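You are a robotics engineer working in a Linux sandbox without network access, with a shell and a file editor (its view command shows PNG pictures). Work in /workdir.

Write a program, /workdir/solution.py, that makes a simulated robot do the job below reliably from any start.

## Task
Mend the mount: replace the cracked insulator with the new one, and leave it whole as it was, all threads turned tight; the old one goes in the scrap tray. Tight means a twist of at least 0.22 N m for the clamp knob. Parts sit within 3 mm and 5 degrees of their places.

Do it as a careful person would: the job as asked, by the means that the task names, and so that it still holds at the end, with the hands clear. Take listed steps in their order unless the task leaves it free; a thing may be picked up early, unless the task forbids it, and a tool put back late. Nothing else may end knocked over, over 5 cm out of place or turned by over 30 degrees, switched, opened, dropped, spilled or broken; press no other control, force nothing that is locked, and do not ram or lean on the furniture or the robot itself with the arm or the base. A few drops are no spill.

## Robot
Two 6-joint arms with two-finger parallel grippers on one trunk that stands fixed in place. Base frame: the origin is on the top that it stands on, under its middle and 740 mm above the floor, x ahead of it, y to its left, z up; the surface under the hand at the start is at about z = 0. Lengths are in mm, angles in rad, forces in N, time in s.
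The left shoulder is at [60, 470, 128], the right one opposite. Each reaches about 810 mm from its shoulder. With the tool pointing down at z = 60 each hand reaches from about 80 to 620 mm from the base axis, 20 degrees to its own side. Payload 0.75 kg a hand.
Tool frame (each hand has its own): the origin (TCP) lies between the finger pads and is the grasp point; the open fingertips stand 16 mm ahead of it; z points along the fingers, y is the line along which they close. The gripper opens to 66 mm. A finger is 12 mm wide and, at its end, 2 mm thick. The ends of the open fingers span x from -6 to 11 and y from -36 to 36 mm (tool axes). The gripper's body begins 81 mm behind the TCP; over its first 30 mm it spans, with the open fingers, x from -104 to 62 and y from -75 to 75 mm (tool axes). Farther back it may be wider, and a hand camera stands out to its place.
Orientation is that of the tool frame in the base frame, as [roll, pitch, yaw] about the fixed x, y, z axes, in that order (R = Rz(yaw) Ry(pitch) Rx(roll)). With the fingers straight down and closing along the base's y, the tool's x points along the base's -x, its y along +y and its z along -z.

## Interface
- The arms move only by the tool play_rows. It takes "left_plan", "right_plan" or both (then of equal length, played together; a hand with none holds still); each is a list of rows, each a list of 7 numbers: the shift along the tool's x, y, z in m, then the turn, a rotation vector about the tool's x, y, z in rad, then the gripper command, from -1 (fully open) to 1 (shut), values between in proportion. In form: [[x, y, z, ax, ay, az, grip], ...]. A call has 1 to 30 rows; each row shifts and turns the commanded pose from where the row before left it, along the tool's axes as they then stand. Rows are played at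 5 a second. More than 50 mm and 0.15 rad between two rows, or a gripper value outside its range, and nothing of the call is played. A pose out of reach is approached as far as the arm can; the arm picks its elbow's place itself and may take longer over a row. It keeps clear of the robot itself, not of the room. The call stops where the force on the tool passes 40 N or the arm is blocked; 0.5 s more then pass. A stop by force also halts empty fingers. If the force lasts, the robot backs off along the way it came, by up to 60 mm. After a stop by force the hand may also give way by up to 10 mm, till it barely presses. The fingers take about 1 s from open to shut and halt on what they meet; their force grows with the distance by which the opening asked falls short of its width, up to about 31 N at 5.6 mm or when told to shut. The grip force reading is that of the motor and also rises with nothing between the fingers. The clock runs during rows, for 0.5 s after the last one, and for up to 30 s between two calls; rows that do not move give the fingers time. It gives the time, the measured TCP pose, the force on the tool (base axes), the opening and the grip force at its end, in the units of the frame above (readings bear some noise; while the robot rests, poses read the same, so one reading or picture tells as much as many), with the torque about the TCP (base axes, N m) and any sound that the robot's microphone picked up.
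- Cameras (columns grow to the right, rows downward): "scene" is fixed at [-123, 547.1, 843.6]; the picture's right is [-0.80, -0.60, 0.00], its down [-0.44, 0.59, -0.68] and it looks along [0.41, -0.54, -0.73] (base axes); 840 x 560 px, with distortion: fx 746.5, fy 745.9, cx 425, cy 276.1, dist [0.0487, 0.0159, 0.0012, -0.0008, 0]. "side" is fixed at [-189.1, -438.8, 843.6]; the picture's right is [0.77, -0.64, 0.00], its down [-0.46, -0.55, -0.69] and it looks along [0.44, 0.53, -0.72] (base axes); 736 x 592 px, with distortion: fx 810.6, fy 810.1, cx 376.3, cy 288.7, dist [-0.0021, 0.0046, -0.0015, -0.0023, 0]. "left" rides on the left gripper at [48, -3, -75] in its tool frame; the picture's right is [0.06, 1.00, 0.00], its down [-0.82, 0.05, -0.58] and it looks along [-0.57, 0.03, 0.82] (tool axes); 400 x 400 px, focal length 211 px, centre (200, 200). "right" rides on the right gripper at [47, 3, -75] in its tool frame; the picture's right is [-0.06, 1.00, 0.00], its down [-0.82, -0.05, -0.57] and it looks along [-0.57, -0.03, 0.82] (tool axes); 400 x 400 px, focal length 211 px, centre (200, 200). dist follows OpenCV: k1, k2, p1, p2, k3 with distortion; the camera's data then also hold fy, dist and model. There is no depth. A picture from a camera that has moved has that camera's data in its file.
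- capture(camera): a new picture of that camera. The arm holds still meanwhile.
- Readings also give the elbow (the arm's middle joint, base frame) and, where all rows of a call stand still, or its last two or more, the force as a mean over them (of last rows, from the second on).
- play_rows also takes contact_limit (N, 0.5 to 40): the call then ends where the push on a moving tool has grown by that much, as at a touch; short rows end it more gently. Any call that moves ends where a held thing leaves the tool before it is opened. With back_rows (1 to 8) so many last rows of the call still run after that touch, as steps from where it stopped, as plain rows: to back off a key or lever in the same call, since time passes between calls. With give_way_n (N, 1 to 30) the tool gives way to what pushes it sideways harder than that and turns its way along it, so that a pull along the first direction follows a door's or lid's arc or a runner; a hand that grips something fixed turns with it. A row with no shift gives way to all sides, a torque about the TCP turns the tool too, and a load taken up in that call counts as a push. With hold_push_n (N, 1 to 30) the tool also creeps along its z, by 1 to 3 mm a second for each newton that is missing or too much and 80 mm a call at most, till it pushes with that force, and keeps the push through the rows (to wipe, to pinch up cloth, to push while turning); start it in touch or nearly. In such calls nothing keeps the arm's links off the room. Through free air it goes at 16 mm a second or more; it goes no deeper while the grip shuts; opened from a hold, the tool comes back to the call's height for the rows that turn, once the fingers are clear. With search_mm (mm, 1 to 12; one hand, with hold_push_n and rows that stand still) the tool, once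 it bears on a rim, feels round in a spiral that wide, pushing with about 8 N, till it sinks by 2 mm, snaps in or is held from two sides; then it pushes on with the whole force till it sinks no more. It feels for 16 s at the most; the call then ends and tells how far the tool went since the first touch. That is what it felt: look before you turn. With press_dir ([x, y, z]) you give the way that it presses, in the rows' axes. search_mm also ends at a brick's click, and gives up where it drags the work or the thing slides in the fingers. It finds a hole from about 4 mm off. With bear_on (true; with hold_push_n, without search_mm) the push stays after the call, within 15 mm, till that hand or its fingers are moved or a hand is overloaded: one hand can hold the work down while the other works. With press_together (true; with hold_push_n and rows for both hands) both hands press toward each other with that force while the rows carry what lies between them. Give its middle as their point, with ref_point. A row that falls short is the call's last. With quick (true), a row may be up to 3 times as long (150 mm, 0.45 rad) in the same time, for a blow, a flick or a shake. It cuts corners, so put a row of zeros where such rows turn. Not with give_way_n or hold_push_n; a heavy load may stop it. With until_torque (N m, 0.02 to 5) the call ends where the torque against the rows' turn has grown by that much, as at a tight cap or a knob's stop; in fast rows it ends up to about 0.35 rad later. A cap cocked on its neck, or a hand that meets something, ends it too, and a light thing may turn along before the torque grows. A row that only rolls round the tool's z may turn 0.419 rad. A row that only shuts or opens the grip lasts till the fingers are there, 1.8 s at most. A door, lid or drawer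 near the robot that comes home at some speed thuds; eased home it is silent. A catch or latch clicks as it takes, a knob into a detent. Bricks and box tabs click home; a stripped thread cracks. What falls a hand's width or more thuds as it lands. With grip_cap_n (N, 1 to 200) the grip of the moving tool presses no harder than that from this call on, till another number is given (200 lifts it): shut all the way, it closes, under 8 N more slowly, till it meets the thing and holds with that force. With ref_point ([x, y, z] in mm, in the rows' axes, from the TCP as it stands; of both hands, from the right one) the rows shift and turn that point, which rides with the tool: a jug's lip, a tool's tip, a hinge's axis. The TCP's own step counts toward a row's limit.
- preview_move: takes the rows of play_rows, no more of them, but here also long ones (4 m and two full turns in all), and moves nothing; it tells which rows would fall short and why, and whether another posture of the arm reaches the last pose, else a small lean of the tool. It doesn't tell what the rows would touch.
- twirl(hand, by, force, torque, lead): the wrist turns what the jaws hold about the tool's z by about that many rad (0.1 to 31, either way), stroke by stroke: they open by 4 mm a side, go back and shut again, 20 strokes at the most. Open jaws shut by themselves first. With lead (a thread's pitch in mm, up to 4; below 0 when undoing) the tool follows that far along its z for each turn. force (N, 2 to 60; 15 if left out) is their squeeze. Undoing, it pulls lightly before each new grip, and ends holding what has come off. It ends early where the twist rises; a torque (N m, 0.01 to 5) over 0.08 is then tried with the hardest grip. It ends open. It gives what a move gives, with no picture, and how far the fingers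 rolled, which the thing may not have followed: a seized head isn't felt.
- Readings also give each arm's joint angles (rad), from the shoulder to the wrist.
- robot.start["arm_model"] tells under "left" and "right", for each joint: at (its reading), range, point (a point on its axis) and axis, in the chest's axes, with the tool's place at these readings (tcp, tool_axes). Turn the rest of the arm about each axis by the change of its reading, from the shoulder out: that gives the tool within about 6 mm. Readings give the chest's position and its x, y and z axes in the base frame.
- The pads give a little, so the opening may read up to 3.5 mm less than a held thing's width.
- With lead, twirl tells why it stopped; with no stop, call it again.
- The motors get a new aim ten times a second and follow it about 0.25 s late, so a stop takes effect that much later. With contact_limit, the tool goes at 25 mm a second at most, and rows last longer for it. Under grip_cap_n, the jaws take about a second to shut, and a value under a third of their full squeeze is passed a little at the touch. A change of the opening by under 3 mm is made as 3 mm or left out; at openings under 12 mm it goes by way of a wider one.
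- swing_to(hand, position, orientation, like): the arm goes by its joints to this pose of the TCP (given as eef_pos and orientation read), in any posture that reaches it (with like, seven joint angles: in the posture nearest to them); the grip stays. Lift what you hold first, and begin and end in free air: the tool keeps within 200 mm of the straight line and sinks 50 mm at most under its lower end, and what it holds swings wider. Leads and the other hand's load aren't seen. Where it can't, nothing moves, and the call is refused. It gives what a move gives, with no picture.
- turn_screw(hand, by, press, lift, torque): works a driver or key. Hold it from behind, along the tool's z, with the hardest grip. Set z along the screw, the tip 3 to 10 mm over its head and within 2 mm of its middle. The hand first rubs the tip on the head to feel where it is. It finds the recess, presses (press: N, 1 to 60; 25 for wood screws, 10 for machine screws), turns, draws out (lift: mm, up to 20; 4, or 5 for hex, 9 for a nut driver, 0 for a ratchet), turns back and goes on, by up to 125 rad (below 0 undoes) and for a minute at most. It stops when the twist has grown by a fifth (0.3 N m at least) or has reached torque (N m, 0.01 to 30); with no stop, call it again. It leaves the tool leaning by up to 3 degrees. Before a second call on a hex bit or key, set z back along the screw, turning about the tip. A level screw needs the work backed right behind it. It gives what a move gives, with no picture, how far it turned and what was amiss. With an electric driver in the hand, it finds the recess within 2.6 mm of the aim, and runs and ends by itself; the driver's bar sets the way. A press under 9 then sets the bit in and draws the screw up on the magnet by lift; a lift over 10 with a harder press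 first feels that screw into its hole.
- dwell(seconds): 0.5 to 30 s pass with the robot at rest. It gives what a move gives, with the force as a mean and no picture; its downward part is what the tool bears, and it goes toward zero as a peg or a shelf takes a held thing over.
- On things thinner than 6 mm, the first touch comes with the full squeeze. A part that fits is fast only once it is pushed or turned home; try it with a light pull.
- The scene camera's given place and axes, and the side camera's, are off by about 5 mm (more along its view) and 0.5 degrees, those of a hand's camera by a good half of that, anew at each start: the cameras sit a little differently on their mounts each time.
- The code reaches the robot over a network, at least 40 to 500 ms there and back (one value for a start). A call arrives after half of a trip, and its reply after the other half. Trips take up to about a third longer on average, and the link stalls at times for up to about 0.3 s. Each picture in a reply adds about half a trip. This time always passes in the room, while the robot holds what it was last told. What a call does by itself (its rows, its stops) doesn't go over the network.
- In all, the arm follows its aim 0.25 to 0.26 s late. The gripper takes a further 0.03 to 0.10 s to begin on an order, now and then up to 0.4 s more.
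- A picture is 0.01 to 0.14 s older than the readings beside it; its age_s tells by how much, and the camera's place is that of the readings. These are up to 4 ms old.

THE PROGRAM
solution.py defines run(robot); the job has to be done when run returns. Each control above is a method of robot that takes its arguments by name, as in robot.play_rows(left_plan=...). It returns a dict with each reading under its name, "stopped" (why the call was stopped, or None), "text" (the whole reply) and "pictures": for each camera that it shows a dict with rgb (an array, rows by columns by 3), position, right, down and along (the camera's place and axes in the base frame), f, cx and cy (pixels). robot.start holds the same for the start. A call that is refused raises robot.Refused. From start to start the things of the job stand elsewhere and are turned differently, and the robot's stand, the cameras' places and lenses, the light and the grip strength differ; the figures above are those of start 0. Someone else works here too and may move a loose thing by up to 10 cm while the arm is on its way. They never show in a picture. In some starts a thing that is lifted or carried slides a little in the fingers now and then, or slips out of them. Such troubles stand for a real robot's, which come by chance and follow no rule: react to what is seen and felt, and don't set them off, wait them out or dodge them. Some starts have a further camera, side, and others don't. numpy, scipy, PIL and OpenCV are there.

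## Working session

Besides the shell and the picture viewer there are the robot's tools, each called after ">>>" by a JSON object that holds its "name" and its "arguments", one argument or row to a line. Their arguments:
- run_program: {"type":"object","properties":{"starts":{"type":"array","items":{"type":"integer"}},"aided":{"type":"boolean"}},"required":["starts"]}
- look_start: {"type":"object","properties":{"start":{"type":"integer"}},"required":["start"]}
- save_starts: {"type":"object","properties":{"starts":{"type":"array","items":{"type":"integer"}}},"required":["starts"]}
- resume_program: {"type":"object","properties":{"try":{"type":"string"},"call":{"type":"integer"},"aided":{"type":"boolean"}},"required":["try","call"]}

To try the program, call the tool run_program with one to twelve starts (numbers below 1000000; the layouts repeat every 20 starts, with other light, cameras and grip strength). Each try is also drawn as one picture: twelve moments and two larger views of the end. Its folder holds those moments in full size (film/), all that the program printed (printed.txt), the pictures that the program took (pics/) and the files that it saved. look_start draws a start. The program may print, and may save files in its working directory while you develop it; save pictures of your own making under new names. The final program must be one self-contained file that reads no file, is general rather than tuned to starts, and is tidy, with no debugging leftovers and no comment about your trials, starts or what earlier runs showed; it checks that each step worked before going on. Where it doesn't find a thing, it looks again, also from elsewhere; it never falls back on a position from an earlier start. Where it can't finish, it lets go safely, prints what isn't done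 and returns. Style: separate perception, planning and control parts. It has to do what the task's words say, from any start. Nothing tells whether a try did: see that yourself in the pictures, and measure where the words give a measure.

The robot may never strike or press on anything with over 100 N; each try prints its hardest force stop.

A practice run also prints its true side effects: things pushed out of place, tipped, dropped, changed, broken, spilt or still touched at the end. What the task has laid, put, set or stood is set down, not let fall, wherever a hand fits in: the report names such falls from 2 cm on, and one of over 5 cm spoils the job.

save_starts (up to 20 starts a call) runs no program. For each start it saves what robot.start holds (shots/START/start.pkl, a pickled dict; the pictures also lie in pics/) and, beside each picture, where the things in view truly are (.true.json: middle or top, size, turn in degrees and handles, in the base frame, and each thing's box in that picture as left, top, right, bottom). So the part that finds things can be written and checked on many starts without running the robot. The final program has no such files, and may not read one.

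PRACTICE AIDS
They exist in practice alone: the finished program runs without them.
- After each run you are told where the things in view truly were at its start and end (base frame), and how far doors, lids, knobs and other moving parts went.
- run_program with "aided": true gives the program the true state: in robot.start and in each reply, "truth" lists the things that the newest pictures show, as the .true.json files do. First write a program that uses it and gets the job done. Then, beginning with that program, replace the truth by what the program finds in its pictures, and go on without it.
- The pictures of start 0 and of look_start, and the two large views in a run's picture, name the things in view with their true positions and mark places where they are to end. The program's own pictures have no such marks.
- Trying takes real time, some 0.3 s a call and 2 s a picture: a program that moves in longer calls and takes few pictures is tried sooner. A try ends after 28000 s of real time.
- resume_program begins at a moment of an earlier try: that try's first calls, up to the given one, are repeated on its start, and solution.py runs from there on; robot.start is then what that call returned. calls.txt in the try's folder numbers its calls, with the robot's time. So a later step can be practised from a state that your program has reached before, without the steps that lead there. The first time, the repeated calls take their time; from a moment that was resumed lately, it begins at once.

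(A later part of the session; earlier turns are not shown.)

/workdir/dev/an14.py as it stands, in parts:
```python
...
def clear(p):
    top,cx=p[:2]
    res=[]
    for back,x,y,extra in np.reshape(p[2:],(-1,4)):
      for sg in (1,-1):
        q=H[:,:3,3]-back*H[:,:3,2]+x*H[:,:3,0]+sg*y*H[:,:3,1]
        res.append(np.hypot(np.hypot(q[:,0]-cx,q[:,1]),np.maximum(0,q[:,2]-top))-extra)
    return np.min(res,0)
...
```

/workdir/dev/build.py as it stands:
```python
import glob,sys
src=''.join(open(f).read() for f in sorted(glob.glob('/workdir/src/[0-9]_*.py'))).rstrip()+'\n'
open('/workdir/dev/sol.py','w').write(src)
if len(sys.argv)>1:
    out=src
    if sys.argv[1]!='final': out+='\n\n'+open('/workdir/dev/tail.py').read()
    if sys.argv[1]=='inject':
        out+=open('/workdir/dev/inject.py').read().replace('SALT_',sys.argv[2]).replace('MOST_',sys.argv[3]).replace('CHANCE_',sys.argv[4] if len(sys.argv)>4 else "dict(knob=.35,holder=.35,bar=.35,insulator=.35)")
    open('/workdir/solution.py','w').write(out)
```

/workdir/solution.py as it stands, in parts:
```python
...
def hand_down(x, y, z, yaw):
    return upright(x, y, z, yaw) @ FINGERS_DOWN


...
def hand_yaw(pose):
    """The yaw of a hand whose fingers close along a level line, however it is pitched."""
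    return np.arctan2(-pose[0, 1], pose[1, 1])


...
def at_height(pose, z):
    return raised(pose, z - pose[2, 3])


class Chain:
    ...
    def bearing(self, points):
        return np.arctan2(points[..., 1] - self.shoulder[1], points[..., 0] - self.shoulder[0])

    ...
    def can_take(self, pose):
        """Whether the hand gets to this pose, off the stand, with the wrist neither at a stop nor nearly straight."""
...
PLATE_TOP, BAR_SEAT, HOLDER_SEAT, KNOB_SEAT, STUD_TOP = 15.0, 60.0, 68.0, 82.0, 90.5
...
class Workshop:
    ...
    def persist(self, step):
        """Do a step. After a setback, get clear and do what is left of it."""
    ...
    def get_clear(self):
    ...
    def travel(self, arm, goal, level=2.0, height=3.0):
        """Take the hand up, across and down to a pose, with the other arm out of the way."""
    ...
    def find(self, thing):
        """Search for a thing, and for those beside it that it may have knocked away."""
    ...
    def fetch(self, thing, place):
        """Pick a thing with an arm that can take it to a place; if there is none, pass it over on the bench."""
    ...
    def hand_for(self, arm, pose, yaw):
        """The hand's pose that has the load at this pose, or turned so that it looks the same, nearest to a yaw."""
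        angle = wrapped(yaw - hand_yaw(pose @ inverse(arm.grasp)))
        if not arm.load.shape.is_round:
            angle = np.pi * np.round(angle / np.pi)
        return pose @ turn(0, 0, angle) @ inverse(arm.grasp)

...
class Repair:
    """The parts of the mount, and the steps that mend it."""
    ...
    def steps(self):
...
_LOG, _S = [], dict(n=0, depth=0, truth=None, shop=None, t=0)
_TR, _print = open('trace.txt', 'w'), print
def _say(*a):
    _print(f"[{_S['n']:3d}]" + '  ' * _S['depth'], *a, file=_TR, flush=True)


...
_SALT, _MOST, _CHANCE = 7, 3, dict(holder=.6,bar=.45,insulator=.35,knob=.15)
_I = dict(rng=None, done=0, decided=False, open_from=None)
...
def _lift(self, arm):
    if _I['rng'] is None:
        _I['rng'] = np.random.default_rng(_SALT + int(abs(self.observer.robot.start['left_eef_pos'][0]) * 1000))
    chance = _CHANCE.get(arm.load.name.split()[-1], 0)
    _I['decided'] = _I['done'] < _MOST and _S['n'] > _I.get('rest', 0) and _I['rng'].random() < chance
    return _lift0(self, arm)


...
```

>>> {"name": "run_program", "arguments": {
  "starts": [50,51,54,56,57],
  "aided": true
}}

```text
start 50: the program ran to its end; ended at 1341 s after 627 calls; force stops 0; side effects: none; picture: runs/027_start50/film.png
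truly, at the start (base frame, mm): insulator middle [161.0, 177.0, 23.0], turned 114.0 degrees; insulator middle [280.0, 45.0, 38.0], turned -90.0 degrees; copper feed bar middle [280.0, 100.0, 64.0], turned -90.0 degrees; electrode holder middle [280.0, 100.0, 79.0], turned -90.0 degrees; clamp knob middle [280.0, 155.0, 94.0], turned -90.0 degrees; clamp knob middle [280.0, 45.0, 94.0], turned -90.0 degrees; cracked insulator middle [280.0, 155.0, 38.0], turned -90.0 degrees; scrap tray top [136.0, -99.0, 4.0], turned -79.0 degrees; scrap tray middle [136.0, -99.0, 18.0], turned -79.0 degrees; leaflet middle [591.0, 156.0, 133.0], turned -101.0 degrees
truly, at the end (base frame, mm): insulator middle [280.0, 154.0, 38.0], turned 53.0 degrees; insulator middle [280.0, 45.0, 38.0], turned -90.0 degrees; copper feed bar middle [281.0, 99.0, 64.0], turned -90.0 degrees; electrode holder middle [279.0, 101.0, 79.0], turned -90.0 degrees; clamp knob middle [280.0, 155.0, 94.0], turned -27.0 degrees; clamp knob middle [280.0, 45.0, 94.0], turned 109.0 degrees; cracked insulator middle [136.0, -100.0, 27.0], turned 61.0 degrees; scrap tray top [137.0, -99.0, 4.0], turned -79.0 degrees
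[71] DROP right knob row 25
[72] right knob slipped out of fingers.
[187] DROP left knob row 11
[188] left knob slipped out of fingers.
[282] DROP holder row 11
[283] holder slipped out of fingers.
[541] The right knob is tight: wrist read 0.41 N m.
[623] The left knob is tight: wrist read 0.47 N m.
[627] The mount is mended, and cracked insulator is in scrap tray.
[627] calls 627 cpu 171

start 51: the program ran to its end; ended at 972 s after 471 calls; force stops 0; side effects: none; picture: runs/027_start51/film.png
truly, at the start (base frame, mm): insulator middle [209.0, 40.0, 23.0], turned -113.0 degrees; insulator middle [280.0, 45.0, 38.0], turned -90.0 degrees; copper feed bar middle [280.0, 100.0, 64.0], turned -90.0 degrees; electrode holder middle [280.0, 100.0, 79.0], turned -90.0 degrees; clamp knob middle [280.0, 155.0, 94.0], turned -90.0 degrees; clamp knob middle [280.0, 45.0, 94.0], turned -90.0 degrees; cracked insulator middle [280.0, 155.0, 38.0], turned -90.0 degrees; scrap tray top [260.0, -155.0, 4.0], turned -93.0 degrees; leaflet middle [504.0, 198.0, 133.0], turned -105.0 degrees; scrap tray middle [260.0, -155.0, 18.0], turned -93.0 degrees
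truly, at the end (base frame, mm): insulator middle [280.0, 154.0, 38.0], turned 111.0 degrees; insulator middle [280.0, 45.0, 38.0], turned -90.0 degrees; copper feed bar middle [279.0, 99.0, 64.0], turned -90.0 degrees; electrode holder middle [280.0, 99.0, 79.0], turned -90.0 degrees; clamp knob middle [280.0, 155.0, 94.0], turned -23.0 degrees; clamp knob middle [280.0, 45.0, 94.0], turned -19.0 degrees; cracked insulator middle [258.0, -156.0, 27.0], turned 45.0 degrees; scrap tray top [260.0, -155.0, 4.0], turned -93.0 degrees; leaflet middle [504.0, 198.0, 133.0], turned -105.0 degrees; scrap tray middle [260.0, -155.0, 18.0], turned -93.0 degrees
[132] DROP holder row 2
[133] holder slipped out of fingers.
[151] holder lies other way up.
[388] The right knob is tight: wrist read 0.40 N m.
[400] DROP left knob row 10
[401] left knob slipped out of fingers.
[467] The left knob is tight: wrist read 0.43 N m.
[471] The mount is mended, and cracked insulator is in scrap tray.
[471] calls 471 cpu 165

start 54: the program ran to its end; ended at 1416 s after 566 calls; force stops 0; side effects: none; picture: runs/027_start54/film.png
truly, at the start (base frame, mm): insulator middle [54.0, 194.0, 23.0], turned -74.0 degrees; insulator middle [230.0, -5.0, 38.0], turned -90.0 degrees; copper feed bar middle [230.0, 50.0, 64.0], turned -90.0 degrees; electrode holder middle [230.0, 50.0, 79.0], turned -90.0 degrees; clamp knob middle [230.0, 105.0, 94.0], turned -90.0 degrees; clamp knob middle [230.0, -5.0, 94.0], turned -90.0 degrees; cracked insulator middle [230.0, 105.0, 38.0], turned -90.0 degrees; scrap tray top [189.0, -200.0, 4.0], turned -101.0 degrees; leaflet middle [440.0, -52.0, 133.0], turned -84.0 degrees; scrap tray middle [189.0, -200.0, 18.0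], turned -101.0 degrees
truly, at the end (base frame, mm): insulator middle [230.0, 105.0, 38.0], turned -135.0 degrees; insulator middle [230.0, -5.0, 38.0], turned -90.0 degrees; copper feed bar middle [231.0, 50.0, 64.0], turned -90.0 degrees; electrode holder middle [230.0, 51.0, 79.0], turned -90.0 degrees; clamp knob middle [230.0, 105.0, 94.0], turned 19.0 degrees; clamp knob middle [230.0, -5.0, 94.0], turned -76.0 degrees; cracked insulator middle [197.0, -215.0, 24.0], turned 75.0 degrees; scrap tray top [197.0, -202.0, 4.0], turned -100.0 degrees; scrap tray middle [197.0, -202.0, 18.0], turned -100.0 degrees
[70] DROP right knob row 4
[71] right knob slipped out of fingers.
[202] DROP cracked insulator row 3
[203] cracked insulator slipped out of fingers.
[227] cracked insulator is not where it was.
[243] cracked insulator leaves fingers less room than it seemed.
[278] DROP cracked insulator row 3
[279] cracked insulator slipped out of fingers.
[297] new insulator is not where it was.
[490] The right knob is tight: wrist read 0.42 N m.
[562] The left knob is tight: wrist read 0.53 N m.
[566] The mount is mended, and cracked insulator is in scrap tray.
[566] calls 566 cpu 307

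start 56: the program ran to its end; ended at 906 s after 444 calls; force stops 0; side effects: none; picture: runs/027_start56/film.png
truly, at the start (base frame, mm): insulator middle [17.0, 242.0, 23.0], turned -141.0 degrees; insulator middle [180.0, 45.0, 38.0], turned -90.0 degrees; copper feed bar middle [180.0, 100.0, 64.0], turned -90.0 degrees; electrode holder middle [180.0, 100.0, 79.0], turned -90.0 degrees; clamp knob middle [180.0, 155.0, 94.0], turned -90.0 degrees; clamp knob middle [180.0, 45.0, 94.0], turned -90.0 degrees; cracked insulator middle [180.0, 155.0, 38.0], turned -90.0 degrees; scrap tray top [121.0, -241.0, 4.0], turned -63.0 degrees; scrap tray middle [121.0, -241.0, 18.0], turned -63.0 degrees; leaflet middle [462.0, 69.0, 133.0], turned -74.0 degrees
truly, at the end (base frame, mm): insulator middle [181.0, 155.0, 38.0], turned 174.0 degrees; insulator middle [180.0, 45.0, 38.0], turned -90.0 degrees; copper feed bar middle [180.0, 100.0, 64.0], turned -90.0 degrees; electrode holder middle [179.0, 101.0, 79.0], turned -90.0 degrees; clamp knob middle [180.0, 155.0, 94.0], turned -13.0 degrees; clamp knob middle [180.0, 45.0, 94.0], turned -48.0 degrees; cracked insulator middle [121.0, -242.0, 27.0], turned 75.0 degrees; scrap tray top [121.0, -241.0, 4.0], turned -63.0 degrees; scrap tray middle [121.0, -241.0, 18.0], turned -63.0 degrees
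[66] DROP right knob row 0
[67] right knob slipped out of fingers.
[175] DROP feed bar row 6
[176] feed bar slipped out of fingers.
[381] The right knob is tight: wrist read 0.47 N m.
[440] The left knob is tight: wrist read 0.46 N m.
[444] The mount is mended, and cracked insulator is in scrap tray.
[444] calls 444 cpu 59

start 57: the program ran to its end; ended at 1031 s after 519 calls; force stops 0; side effects: none; picture: runs/027_start57/film.png
truly, at the start (base frame, mm): insulator middle [212.0, 207.0, 23.0], turned -90.0 degrees; insulator middle [230.0, -5.0, 38.0], turned -90.0 degrees; copper feed bar middle [230.0, 50.0, 64.0], turned -90.0 degrees; electrode holder middle [230.0, 50.0, 79.0], turned -90.0 degrees; clamp knob middle [230.0, 105.0, 94.0], turned -90.0 degrees; clamp knob middle [230.0, -5.0, 94.0], turned -90.0 degrees; cracked insulator middle [230.0, 105.0, 38.0], turned -90.0 degrees; scrap tray top [112.0, -220.0, 4.0], turned -78.0 degrees; leaflet middle [434.0, 178.0, 133.0], turned -104.0 degrees; scrap tray middle [112.0, -220.0, 18.0], turned -78.0 degrees
truly, at the end (base frame, mm): insulator middle [230.0, 104.0, 38.0], turned -90.0 degrees; insulator middle [230.0, -5.0, 38.0], turned -90.0 degrees; copper feed bar middle [230.0, 49.0, 64.0], turned -90.0 degrees; electrode holder middle [231.0, 50.0, 79.0], turned -90.0 degrees; clamp knob middle [230.0, 105.0, 94.0], turned 62.0 degrees; clamp knob middle [230.0, -5.0, 94.0], turned -81.0 degrees; cracked insulator middle [113.0, -218.0, 27.0], turned 15.0 degrees; scrap tray top [112.0, -219.0, 4.0], turned -78.0 degrees; leaflet middle [434.0, 178.0, 133.0], turned -104.0 degrees; scrap tray middle [112.0, -219.0, 18.0], turned -78.0 degrees
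[67] DROP right knob row 12
[68] right knob slipped out of fingers.
[184] DROP feed bar row 7
[185] feed bar slipped out of fingers.
[285] DROP feed bar row 4
[286] feed bar slipped out of fingers.
[433] The right knob is tight: wrist read 0.43 N m.
[515] The left knob is tight: wrist read 0.41 N m.
[519] The mount is mended, and cracked insulator is in scrap tray.
[519] calls 519 cpu 82
```

```bash
cd /workdir/dev; grep -c "nudge " ../runs/027_*/trace.txt; cat > drill.py <<'E'


# ---- practice only: a drill of drops and recoveries
def _drill(robot):
    repair = Repair(robot)
    shop = repair.shop
    chance = dict(_CHANCE)
    _CHANCE.clear()
    for text, step in repair.steps()[:5]:
        shop.persist(step)
    things = dict(holder=repair.holder, bar=repair.bar, insulator=repair.spare, knob=repair.knobs[0])
    rng = np.random.default_rng(_SALT + int(abs(robot.start['left_eef_pos'][0]) * 1000))
    for k in range(_MOST):
        thing = things[rng.choice(list(chance), p=np.array(list(chance.values())) / sum(chance.values()))]
        seat = repair.bar.seat

        def take():
            if thing.lost:
                shop.find(thing)
            return shop.fetch(thing, seat[:3, 3])
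        try:
            arm = shop.persist(take)
            n0 = _S['n']
            try:
                over = rng.random() < 0.6
                goal = shop.hand_for(arm, at_height(seat, STUD_TOP + 30), hand_yaw(arm.pose))
                if not arm.chain.can_take(goal):
                    goal = hand_down(*goal[:3, 3], arm.chain.bearing(goal[:3, 3]))
                back = arm.pose
                if over:
                    shop.travel(arm, goal)
                _I['decided'] = True
                shop.travel(arm, back if over else goal)
                _I['decided'] = False
            except Setback:
                shop.get_clear()
            shop.persist(partial(shop.take_off, thing))
            _print(f'  ok {thing.name} {_S["n"] - n0}')
        except Failure as error:
            print('FAILED', error)
            break


_run = _drill
_pr1 = print


def print(*a):
    if 'DROP' in a[0] or 'slipped' in a[0]:
        _say('PRINT', *a)
    else:
        _pr1(*a)
E
python - <<'E'
s=open('build.py').read()
s=s.replace("if sys.argv[1]=='inject':","if sys.argv[1] in ('inject','drill'):")
s=s.replace("    open('/workdir/solution.py'","    if sys.argv[1]=='drill': out+=open('/workdir/dev/drill.py').read()\n    open('/workdir/solution.py'")
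open('build.py','w').write(s)
E
python build.py drill 11 8 "dict(holder=.45,bar=.4,insulator=.1,knob=.05)"; cd ..; python -c "import solution"; rm -f trace.txt
```

```text
../runs/027_start50/trace.txt:0
../runs/027_start51/trace.txt:0
../runs/027_start54/trace.txt:0
../runs/027_start56/trace.txt:0
../runs/027_start57/trace.txt:0
```

>>> {"name": "run_program", "arguments": {
  "starts": [40,43,47,51,54,56],
  "aided": true
}}

```text
start 40: the program ran to its end; ended at 1143 s after 569 calls; force stops 0; side effects: none; picture: runs/028_start40/film.png
truly, at the start (base frame, mm): insulator middle [173.0, 208.0, 23.0], turned -57.0 degrees; insulator middle [230.0, -5.0, 38.0], turned -90.0 degrees; copper feed bar middle [230.0, 50.0, 64.0], turned -90.0 degrees; electrode holder middle [230.0, 50.0, 79.0], turned -90.0 degrees; clamp knob middle [230.0, 105.0, 94.0], turned -90.0 degrees; clamp knob middle [230.0, -5.0, 94.0], turned -90.0 degrees; cracked insulator middle [230.0, 105.0, 38.0], turned -90.0 degrees; scrap tray top [339.0, -162.0, 4.0], turned -119.0 degrees; leaflet middle [454.0, 168.0, 133.0], turned -90.0 degrees; scrap tray middle [339.0, -162.0, 18.0], turned -119.0 degrees
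truly, at the end (base frame, mm): insulator middle [224.0, 258.0, 23.0], turned -43.0 degrees; insulator middle [230.0, -5.0, 38.0], turned -90.0 degrees; copper feed bar middle [101.0, 82.0, 4.0], turned -87.0 degrees; electrode holder middle [58.0, 234.0, 11.0], turned -119.0 degrees; clamp knob middle [274.0, 212.0, 12.0], turned 141.0 degrees; clamp knob middle [-3.0, 87.0, 12.0], turned -165.0 degrees; cracked insulator middle [231.0, 105.0, 38.0], turned -89.0 degrees; scrap tray top [339.0, -162.0, 4.0], turned -119.0 degrees; scrap tray middle [339.0, -162.0, 18.0], turned -119.0 degrees; leaflet middle [454.0, 168.0, 133.0], turned -90.0 degrees
  ok feed bar 18
[236] holder is not where it was.
  ok holder 42
  ok feed bar 21
[306] feed bar had to be got free.
[327] feed bar had to be got free.
[337] feed bar had to be got free.
  ok feed bar 21
  ok feed bar 16
  ok feed bar 37
  ok feed bar 47
  ok feed bar 21
[569] calls 569 cpu 347

start 43: the program ran to its end; ended at 392 s after 187 calls; force stops 0; side effects: none; picture: runs/028_start43/film.png
truly, at the start (base frame, mm): insulator middle [136.0, 242.0, 23.0], turned -79.0 degrees; insulator middle [230.0, 95.0, 38.0], turned -90.0 degrees; copper feed bar middle [230.0, 150.0, 64.0], turned -90.0 degrees; electrode holder middle [230.0, 150.0, 79.0], turned -90.0 degrees; clamp knob middle [230.0, 205.0, 94.0], turned -90.0 degrees; clamp knob middle [230.0, 95.0, 94.0], turned -90.0 degrees; cracked insulator middle [230.0, 205.0, 38.0], turned -90.0 degrees; scrap tray top [113.0, -168.0, 4.0], turned -124.0 degrees
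truly, at the end (base frame, mm): insulator middle [136.0, 242.0, 23.0], turned -79.0 degrees; insulator middle [230.0, 95.0, 38.0], turned -90.0 degrees; copper feed bar middle [326.0, 145.0, 4.0], turned -89.0 degrees; electrode holder middle [353.0, 121.0, 17.0], turned 86.0 degrees; clamp knob middle [268.0, 310.0, 12.0], turned 135.0 degrees; clamp knob middle [111.0, 145.0, 12.0], turned 174.0 degrees; cracked insulator middle [230.0, 205.0, 38.0], turned -90.0 degrees; scrap tray top [113.0, -168.0, 4.0], turned -124.0 degrees; leaflet middle [484.0, 26.0, 133.0], turned -87.0 degrees; scrap tray middle [113.0, -168.0, 18.0], turned -124.0 degrees
[187] FAILED the holder lies where fingers cannot get at it
[187] calls 187 cpu 133

start 47: the program ran to its end; ended at 395 s after 205 calls; force stops 0; side effects: none; picture: runs/028_start47/film.png
truly, at the start (base frame, mm): insulator middle [154.0, 145.0, 23.0], turned -41.0 degrees; insulator middle [230.0, -5.0, 38.0], turned -90.0 degrees; copper feed bar middle [230.0, 50.0, 64.0], turned -90.0 degrees; electrode holder middle [230.0, 50.0, 79.0], turned -90.0 degrees; clamp knob middle [230.0, 105.0, 94.0], turned -90.0 degrees; clamp knob middle [230.0, -5.0, 94.0], turned -90.0 degrees; cracked insulator middle [230.0, 105.0, 38.0], turned -90.0 degrees; scrap tray top [129.0, -157.0, 4.0], turned -68.0 degrees; leaflet middle [542.0, -23.0, 133.0], turned -88.0 degrees; scrap tray middle [129.0, -157.0, 18.0], turned -68.0 degrees
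truly, at the end (base frame, mm): insulator middle [148.0, 200.0, 23.0], turned -42.0 degrees; insulator middle [230.0, -5.0, 38.0], turned -90.0 degrees; copper feed bar middle [230.0, 50.0, 64.0], turned -90.0 degrees; electrode holder middle [57.0, 172.0, 33.0], turned -150.0 degrees; clamp knob middle [230.0, 213.0, 12.0], turned 174.0 degrees; clamp knob middle [338.0, 97.0, 12.0], turned -150.0 degrees; cracked insulator middle [230.0, 105.0, 38.0], turned -90.0 degrees; scrap tray top [129.0, -157.0, 4.0], turned -68.0 degrees; scrap tray middle [129.0, -157.0, 18.0], turned -68.0 degrees
[139] left hand was stopped (it bears on something).
[145] left hand was stopped (it bears on something).
[152] left hand was stopped (it bears on something).
[158] left hand was stopped (it bears on something).
[164] left hand was stopped (it bears on something).
[170] left hand was stopped (it bears on something).
[176] left hand was stopped (it bears on something).
[183] left hand was stopped (it bears on something).
[190] left hand was stopped (it bears on something).
[205] holder does not rest as it was put.
[205] <run_path>.Failure: holder does not rest as it was put
[205] calls 205 cpu 53

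start 51: the program ran to its end; ended at 1384 s after 581 calls; force stops 0; side effects: none; picture: runs/028_start51/film.png
truly, at the start (base frame, mm): insulator middle [209.0, 40.0, 23.0], turned -113.0 degrees; insulator middle [280.0, 45.0, 38.0], turned -90.0 degrees; copper feed bar middle [280.0, 100.0, 64.0], turned -90.0 degrees; electrode holder middle [280.0, 100.0, 79.0], turned -90.0 degrees; clamp knob middle [280.0, 155.0, 94.0], turned -90.0 degrees; clamp knob middle [280.0, 45.0, 94.0], turned -90.0 degrees; cracked insulator middle [280.0, 155.0, 38.0], turned -90.0 degrees; scrap tray top [260.0, -155.0, 4.0], turned -93.0 degrees; leaflet middle [504.0, 198.0, 133.0], turned -105.0 degrees; scrap tray middle [260.0, -155.0, 18.0], turned -93.0 degrees
truly, at the end (base frame, mm): insulator middle [50.0, 138.0, 23.0], turned -85.0 degrees; insulator middle [280.0, 45.0, 38.0], turned -90.0 degrees; copper feed bar middle [381.0, 141.0, 4.0], turned -103.0 degrees; electrode holder middle [201.0, 141.0, 11.0], turned 88.0 degrees; clamp knob middle [280.0, 266.0, 12.0], turned 163.0 degrees; clamp knob middle [85.0, 135.0, 17.0], turned -1.0 degrees; cracked insulator middle [281.0, 155.0, 38.0], turned -90.0 degrees; scrap tray top [260.0, -157.0, 4.0], turned -92.0 degrees; scrap tray middle [260.0, -157.0, 18.0], turned -92.0 degrees; leaflet middle [512.0, 199.0, 133.0], turned -104.0 degrees
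  ok holder 47
  ok right knob 36
  ok feed bar 15
  ok new insulator 58
  ok feed bar 17
  ok holder 88
  ok feed bar 18
  ok holder 18
[581] calls 581 cpu 742

start 54: the program ran to its end; ended at 785 s after 294 calls; force stops 0; side effects: none; picture: runs/028_start54/film.png
truly, at the start (base frame, mm): insulator middle [54.0, 194.0, 23.0], turned -74.0 degrees; insulator middle [230.0, -5.0, 38.0], turned -90.0 degrees; copper feed bar middle [230.0, 50.0, 64.0], turned -90.0 degrees; electrode holder middle [230.0, 50.0, 79.0], turned -90.0 degrees; clamp knob middle [230.0, 105.0, 94.0], turned -90.0 degrees; clamp knob middle [230.0, -5.0, 94.0], turned -90.0 degrees; cracked insulator middle [230.0, 105.0, 38.0], turned -90.0 degrees; scrap tray top [189.0, -200.0, 4.0], turned -101.0 degrees; leaflet middle [440.0, -52.0, 133.0], turned -84.0 degrees; scrap tray middle [189.0, -200.0, 18.0], turned -101.0 degrees
truly, at the end (base frame, mm): insulator middle [54.0, 194.0, 23.0], turned -74.0 degrees; insulator middle [230.0, -5.0, 38.0], turned -90.0 degrees; copper feed bar middle [160.0, 14.0, 4.0], turned -90.0 degrees; electrode holder middle [305.0, 125.0, 11.0], turned 96.0 degrees; clamp knob middle [226.0, 207.0, 12.0], turned 137.0 degrees; clamp knob middle [132.0, 208.0, 12.0], turned -94.0 degrees; cracked insulator middle [230.0, 105.0, 38.0], turned -90.0 degrees; scrap tray top [189.0, -200.0, 4.0], turned -101.0 degrees; leaflet middle [444.0, -53.0, 133.0], turned -85.0 degrees; scrap tray middle [189.0, -200.0, 18.0], turned -101.0 degrees
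  ok feed bar 16
  ok holder 15
  ok holder 31
[291] feed bar had to be got free.
[294] FAILED the feed bar lies where fingers cannot get at it
[294] calls 294 cpu 386

start 56: the program ran to its end; ended at 1182 s after 254 calls; force stops 0; side effects: none; picture: runs/028_start56/film.png
truly, at the start (base frame, mm): insulator middle [17.0, 242.0, 23.0], turned -141.0 degrees; insulator middle [180.0, 45.0, 38.0], turned -90.0 degrees; copper feed bar middle [180.0, 100.0, 64.0], turned -90.0 degrees; electrode holder middle [180.0, 100.0, 79.0], turned -90.0 degrees; clamp knob middle [180.0, 155.0, 94.0], turned -90.0 degrees; clamp knob middle [180.0, 45.0, 94.0], turned -90.0 degrees; cracked insulator middle [180.0, 155.0, 38.0], turned -90.0 degrees; scrap tray top [121.0, -241.0, 4.0], turned -63.0 degrees; scrap tray middle [121.0, -241.0, 18.0], turned -63.0 degrees; leaflet middle [462.0, 69.0, 133.0], turned -74.0 degrees
truly, at the end (base frame, mm): insulator middle [17.0, 242.0, 23.0], turned -141.0 degrees; insulator middle [180.0, 45.0, 38.0], turned -90.0 degrees; copper feed bar middle [126.0, -63.0, 4.0], turned -60.0 degrees; electrode holder middle [265.0, 165.0, 21.0], turned -95.0 degrees; clamp knob middle [174.0, 261.0, 12.0], turned 137.0 degrees; clamp knob middle [79.0, 154.0, 12.0], turned -127.0 degrees; cracked insulator middle [180.0, 155.0, 38.0], turned -90.0 degrees; scrap tray top [121.0, -241.0, 4.0], turned -63.0 degrees; scrap tray middle [121.0, -241.0, 18.0], turned -63.0 degrees
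[254] FAILED the holder was not found within reach
[254] calls 254 cpu 1557
```

```bash
cd /workdir; sed -n '/take_off holder/,$p' runs/028_start47/trace.txt | cut -c1-210 | head -70
```

```text
[123] take_off holder
[123]   pick left holder
[123]     travel left (217.3 43.6 135.5 yaw -90 lean 180.0)
[127]     look left (218.5 43.5 133.9 yaw -90 lean 179.6)  mount 1.00/171 d 0.1 -0.0 0.0 | -0.2 -0.1 -0.0
[130]     look left (217.4 43.3 88.8 yaw -90 lean 179.8)  mount 0.99/178 d 0.0 0.1 0.1 | -0.1 0.0 -0.1
[135]     look left (217.5 44.4 120.0 yaw -91 lean 179.2)  mount 1.00/37 d -0.0 -0.3 -0.3 | -0.0 -0.2 0.0
             holder 0.83/233 d -0.1 -0.3 0.2 | -0.2 0.5 -0.0 grasp -0.7 -0.1 18.1 at (217.3 43.9 102.0 yaw -1 lean 0.8) TRUE 217.3 44.6 foot 101.0 tilt 1 yaw -90.0
[135]   park left
[135]     travel left (50.4 172.3 88.1 yaw -150 lean 179.4)
[138]     look left (50.6 174.2 88.7 yaw -150 lean 179.1) NO mount 0.00/0 d 0.0 0.0 0.0 | 0.0 0.0 0.0
             holder 0.80/249 d 0.2 0.6 0.3 | -0.2 -1.2 0.0 grasp -0.1 0.1 17.7 at (50.7 173.9 71.0 yaw -60 lean 1.6) TRUE 50.9 174.3 foot 71.0 tilt 1 yaw -149.0
[138]     set_down left (50.0 172.0 0.0 yaw -60 lean 0.0)
[139]       RAISED Setback the left hand was stopped (it bears on something)
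[139] PRINT Setback: the left hand was stopped (it bears on something).
[139] get_clear
[141] take_off holder
[141]   park left
[141]     travel left (50.0 171.9 87.7 yaw -150 lean 179.0)
[143]     look left (52.3 172.1 88.6 yaw -150 lean 179.3) NO mount 0.00/0 d 0.0 0.0 0.0 | 0.0 0.0 0.0
             holder 0.63/187 d -0.3 5.5 1.4 | 17.4 0.2 -0.1 grasp 5.4 -0.2 16.4 at (56.9 175.2 72.2 yaw -60 lean 17.2) TRUE 50.9 171.3 foot 47.0 tilt 19 yaw -150.0
[143]     set_down left (50.0 172.0 0.0 yaw -60 lean 0.0)
[145]       RAISED Setback the left hand was stopped (it bears on something)
[145] PRINT Setback: the left hand was stopped (it bears on something).
[145] get_clear
[148] take_off holder
[148]   park left
[148]     travel left (49.8 171.5 87.3 yaw -150 lean 163.2)
[150]     look left (49.0 170.5 86.5 yaw -150 lean 163.1) NO mount 0.00/0 d 0.0 0.0 0.0 | 0.0 0.0 0.0
            NO holder 0.14/42 d 0.1 6.2 2.2 | 3.4 -0.1 -1.7 grasp 5.4 -0.2 16.4 at (49.2 171.0 69.2 yaw -60 lean 0.1) TRUE 44.8 168.3 foot 47.0 tilt 18 yaw -151.0
[150]     set_down left (50.0 172.0 0.0 yaw -60 lean 0.0)
[152]       RAISED Setback the left hand was stopped (it bears on something)
[152] PRINT Setback: the left hand was stopped (it bears on something).
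[152] get_clear
[154] take_off holder
[154]   park left
[154]     travel left (49.8 171.5 87.3 yaw -150 lean 163.2)
[156]     look left (50.7 171.9 86.9 yaw -150 lean 163.4) NO mount 0.00/0 d 0.0 0.0 0.0 | 0.0 0.0 0.0
            NO holder 0.17/50 d 0.5 9.2 3.2 | 3.1 -0.1 -1.3 grasp 5.4 -0.2 16.4 at (51.0 172.4 69.7 yaw -59 lean 0.2) TRUE 46.8 169.3 foot 48.0 tilt 18 yaw -150.0
[156]     set_down left (50.0 172.0 0.0 yaw -60 lean 0.0)
[158]       RAISED Setback the left hand was stopped (it bears on something)
[158] PRINT Setback: the left hand was stopped (it bears on something).
[158] get_clear
[160] take_off holder
[160]   park left
[160]     travel left (49.8 171.5 87.3 yaw -150 lean 163.2)
[162]     look left (50.9 171.4 87.0 yaw -150 lean 163.4) NO mount 0.00/0 d 0.0 0.0 0.0 | 0.0 0.0 0.0
            NO holder 0.20/56 d 0.5 14.2 4.7 | 3.6 0.4 -0.5 grasp 5.4 -0.2 16.4 at (51.1 172.0 69.7 yaw -60 lean 0.4) TRUE 46.8 169.3 foot 48.0 tilt 19 yaw -151.0
[162]     set_down left (50.0 172.0 0.0 yaw -60 lean 0.0)
[164]       RAISED Setback the left hand was stopped (it bears on something)
[164] PRINT Setback: the left hand was stopped (it bears on something).
[164] get_clear
[166] take_off holder
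[166]   park left
[166]     travel left (49.8 171.5 87.3 yaw -150 lean 163.2)
[168]     look left (50.3 172.6 86.9 yaw -150 lean 163.3) NO mount 0.00/0 d 0.0 0.0 0.0 | 0.0 0.0 0.0
            NO holder 0.21/63 d 0.2 -0.1 2.4 | 6.7 0.0 -0.6 grasp 5.4 -0.2 16.4 at (50.5 173.2 69.6 yaw -60 lean 0.3) TRUE 45.8 170.3 foot 49.0 tilt 19 yaw -151.0
[168]     set_down left (50.0 172.0 0.0 yaw -60 lean 0.0)
[170]       RAISED Setback the left hand was stopped (it bears on something)
[170] PRINT Setback: the left hand was stopped (it bears on something).
[170] get_clear
[172] take_off holder
[172]   park left
[172]     travel left (49.8 171.5 87.3 yaw -150 lean 163.2)
[174]     look left (49.6 170.8 87.5 yaw -150 lean 163.1) NO mount 0.00/0 d 0.0 0.0 0.0 | 0.0 0.0 0.0
            NO holder 0.21/60 d -0.3 12.1 4.7 | 7.6 0.3 -3.1 grasp 5.4 -0.2 16.4 at (49.8 171.3 70.2 yaw -60 lean 0.2) TRUE 45.8 168.3 foot 50.0 tilt 18 yaw -151.0
[174]     set_down left (50.0 172.0 0.0 yaw -60 lean 0.0)
[176]       RAISED Setback the left hand was stopped (it bears on something)
[176] PRINT Setback: the left hand was stopped (it bears on something).
[176] get_clear
[178] take_off holder
```

View /workdir/runs/028_start47/film.png

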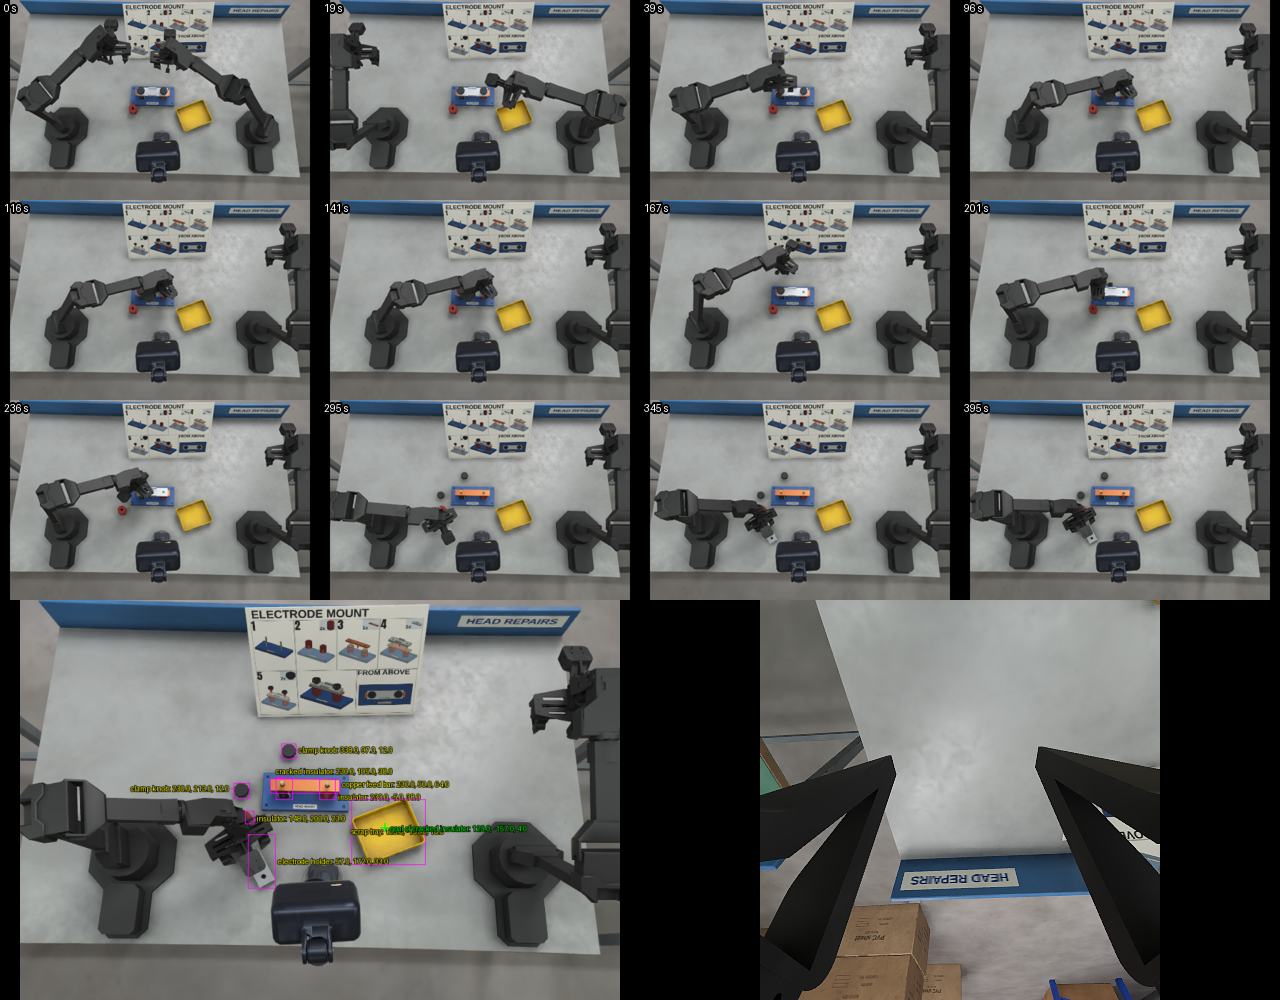

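```bash
cd /workdir; for s in 43 54 56; do echo == $s; grep -n -E "DROP|EXAMINE|GRIP|make_room|nudge|PRINT" runs/028_start$s/trace.txt | cut -c1-200 | tail -14; done; echo == 40;  grep -n -E "DROP|EXAMINE|make_room|nudge|PRINT" runs/028_start40/trace.txt | cut -c1-200 | sed -n 7,24p
```

```text
== 43
127:[170]   PRINT DROP holder row 12
153:[187]       EXAMINE holder 0.81 (340.0 122.6 6.6 yaw -4 lean 12.2) middle [342.4 122.6 17.3]  TRUE 342.3 123.2 foot 0.0 tilt 13 yaw 86.0
154:[187]   GRIP None
155:[187]   GRIP None
157:[187]     GRIP None
158:[187]     make_room holder
159:[187]       GRIP None
160:[187]       GRIP None
161:[187]       GRIP None
163:[187] PRINT FAILED the holder lies where the fingers cannot get at it
164:[187] PRINT calls 187 cpu 133
== 54
233:[265]       EXAMINE holder 0.28 (158.9 -34.2 38.2 yaw 0 lean 89.7) middle [147.9 -34.2 38.3]  TRUE 308.6 137.9 foot 0.0 tilt 0 yaw 96.0
244:[274]       EXAMINE holder 0.80 (309.3 138.0 -0.3 yaw 6 lean 0.2) middle [309.3 138.0 10.7]  TRUE 308.6 137.9 foot 0.0 tilt 0 yaw 96.0
245:[274] GRIP None
246:[274] GRIP None
248:[274]   GRIP None
249:[274]   make_room feed bar
250:[274]     GRIP None
268:[291] PRINT Setback: the feed bar had to be got free.
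270:[294] GRIP None
271:[294] GRIP None
273:[294]   GRIP None
274:[294]   make_room feed bar
276:[294] PRINT FAILED the feed bar lies where the fingers cannot get at it
277:[294] PRINT calls 294 cpu 386
== 56
117:[159] GRIP None
128:[172]   PRINT DROP holder row 4
152:[188]       EXAMINE holder 0.43 (138.3 106.3 19.2 yaw 3 lean 91.0) middle [127.3 105.6 19.0]  TRUE 273.6 160.3 foot 0.0 tilt 90 yaw -95.0
162:[194]       EXAMINE holder 0.47 (284.3 167.5 30.8 yaw -8 lean 116.6) middle [274.5 168.4 25.9]  TRUE 273.6 160.3 foot 0.0 tilt 90 yaw -95.0
168:[198]       EXAMINE holder 0.40 (292.3 155.4 26.2 yaw -13 lean 25.0) middle [289.6 159.2 36.2]  TRUE 273.6 160.3 foot 0.0 tilt 90 yaw -95.0
177:[205]       EXAMINE holder 0.30 (148.7 69.2 34.9 yaw 6 lean 91.1) middle [137.8 68.2 34.7]  TRUE 273.6 160.3 foot 0.0 tilt 90 yaw -95.0
185:[209]       EXAMINE holder 0.37 (105.3 60.4 36.7 yaw 179 lean 179.8) middle [105.3 60.3 25.7]  TRUE 273.6 160.3 foot 0.0 tilt 90 yaw -95.0
192:[214]       EXAMINE holder 0.17 (-44.6 233.9 21.0 yaw 60 lean 90.0) middle [-39.2 243.4 21.0]  TRUE 273.6 160.3 foot 0.0 tilt 90 yaw -95.0
201:[220]       EXAMINE holder 0.45 (122.1 114.4 35.4 yaw 5 lean 89.6) middle [133.0 115.3 35.4]  TRUE 273.6 160.3 foot 0.0 tilt 90 yaw -95.0
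211:[226]       EXAMINE holder 0.34 (281.8 218.7 21.5 yaw 2 lean 90.3) middle [270.8 218.4 21.4]  TRUE 273.6 160.3 foot 0.0 tilt 90 yaw -95.0
217:[230]       EXAMINE holder 0.33 (307.0 205.3 35.0 yaw -57 lean 89.9) middle [301.0 214.5 35.1]  TRUE 273.6 160.3 foot 0.0 tilt 90 yaw -95.0
265:[254] PRINT FAILED the holder was not found within reach
266:[254] PRINT calls 254 cpu 1557
== 40
231:[251]       EXAMINE holder 0.86 (113.6 13.8 -0.1 yaw 21 lean 0.4) middle [113.6 13.9 10.9]  TRUE 115.2 14.0 foot 0.0 tilt 0 yaw -68.0
246:[265]   PRINT DROP feed bar row 4
272:[283]       EXAMINE feed bar 0.93 (152.7 96.9 0.2 yaw 0 lean 0.1) middle [152.7 96.9 4.2]  TRUE 152.5 96.8 foot 0.0 tilt 0 yaw -90.0
277:[283]   make_room feed bar
309:[306] PRINT Setback: the feed bar had to be got free.
315:[308]   make_room feed bar
339:[327] PRINT Setback: the feed bar had to be got free.
345:[330]   make_room feed bar
353:[330]     nudge left feed bar (154.0 -6.7 18.0 yaw 0 lean 180.0) -> (153.5 65.3 18.0 yaw 0 lean 180.0) open 0
359:[337] PRINT Setback: the feed bar had to be got free.
383:[354]     EXAMINE feed bar 0.96 (151.2 150.8 -0.4 yaw 1 lean 0.1) middle [151.2 150.8 3.6]  TRUE 150.8 149.8 foot 0.0 tilt 0 yaw -89.0
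415:[385]   PRINT DROP feed bar row 4
441:[403]       EXAMINE feed bar 0.93 (131.6 106.9 -0.2 yaw 10 lean 0.1) middle [131.7 106.9 3.8]  TRUE 132.6 106.9 foot 0.0 tilt 0 yaw -80.0
455:[415]   PRINT DROP feed bar row 2
478:[430]       EXAMINE feed bar 1.00 (127.1 84.6 -0.6 yaw -15 lean 0.2) middle [127.1 84.6 3.4]  TRUE 127.5 84.9 foot 0.0 tilt 180 yaw -105.0
492:[445]   PRINT DROP feed bar row 3
515:[460]       EXAMINE feed bar 0.95 (163.8 64.5 13.5 yaw -19 lean 15.7) middle [162.8 64.4 17.4]  TRUE 163.4 64.8 foot 0.0 tilt 163 yaw -109.0
543:[494]   PRINT DROP feed bar row 3
```

```bash
cd /workdir/dev; grep -n "look " ../runs/028_start56/trace.txt | sed -n '/\[18[0-9]\]/p;/\[19[0-9]\]/p' | cut -c1-100 | head -12; python pv.py z=1.05 028_start43 187 028_start54 294 raw 028_start56 192 194 196 198
```

```text
137:[180]     look left (143.8 319.5 160.3 yaw -60 lean 179.1)  mount 0.95/167 d 0.6 -0.5 -0.7 | 0.1
141:[182]       look left (167.1 349.8 199.2 yaw -48 lean 179.8)  mount 1.00/51 d -0.1 0.3 -0.3 | 0.
145:[184]       look left (183.2 131.5 197.6 yaw 52 lean 179.3)  mount 1.00/183 d 0.2 0.7 0.5 | -0.2
149:[186]       look left (115.4 256.9 160.5 yaw -75 lean 179.5)  mount 0.89/111 d 0.6 -1.3 -0.7 | 0
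151:[188]       look left (47.2 96.5 155.6 yaw 25 lean 178.8)  mount 0.93/99 d 0.5 0.0 0.2 | -0.2 0.
155:[190]       look left (338.3 293.9 201.7 yaw -148 lean 178.4)  mount 0.90/109 d -1.8 -0.4 -1.3 |
159:[192]       look left (202.3 253.8 161.5 yaw -56 lean 179.2)  mount 1.00/124 d 0.8 -0.6 1.1 | -0
161:[194]       look left (183.9 81.6 157.5 yaw 44 lean 179.3)  mount 0.99/223 d 0.2 0.7 -0.3 | -0.0
165:[196]       look left (211.9 214.7 160.0 yaw -60 lean 179.4)  mount 1.00/142 d -0.0 -1.1 0.1 | -
167:[198]       look left (187.6 41.9 157.2 yaw 40 lean 179.4)  mount 1.00/225 d -0.1 0.4 -0.2 | 0.0Traceback (most recent call last):
  File "/workdir/dev/pv.py", line 18, in <module>
    e,v,T=entry(d,int(a)); ims.append(overlay(v,[] if raw else T,z))
          ~~~~~^^^^^^^^^^
  File "/workdir/dev/pv.py", line 8, in entry
    v=View(list(e['r']['pictures'].values())[0])
           ~~~~~~~~~~~~~~~~~~~~~~~~~~~~~~~~~^^^
IndexError: list index out of range
```

View /workdir/v/m.png

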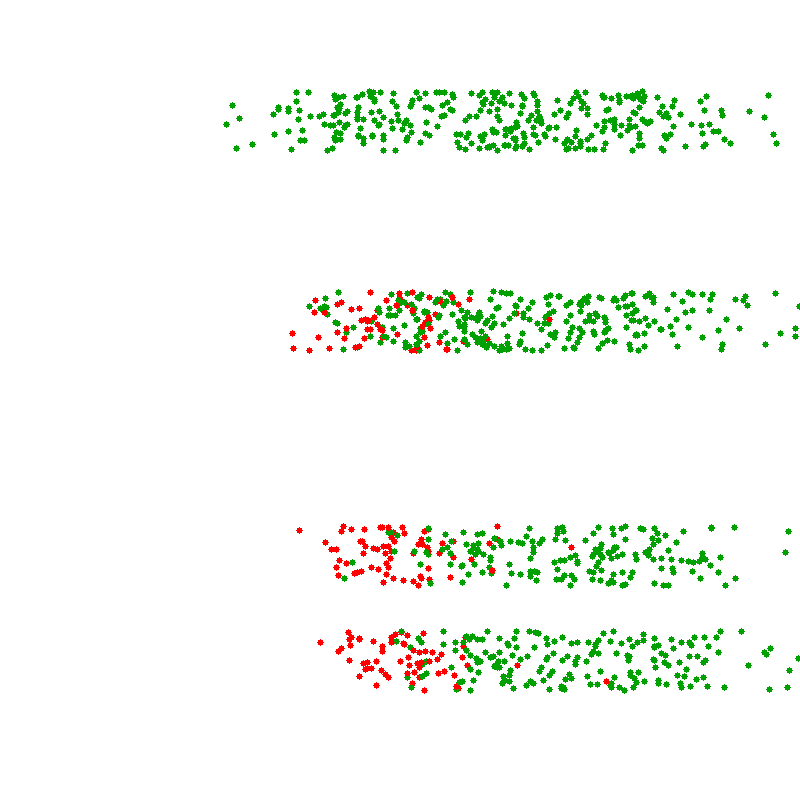

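```bash
cd /workdir/dev; a=$(grep "look " ../runs/028_start54/trace.txt | tail -1 | sed 's/^\[ *\([0-9]*\)\].*/\1/'); echo $a; python pv.py z=1.05 028_start43 187 028_start54 $a raw 028_start56 192 194 196 198
```

```text
291
```

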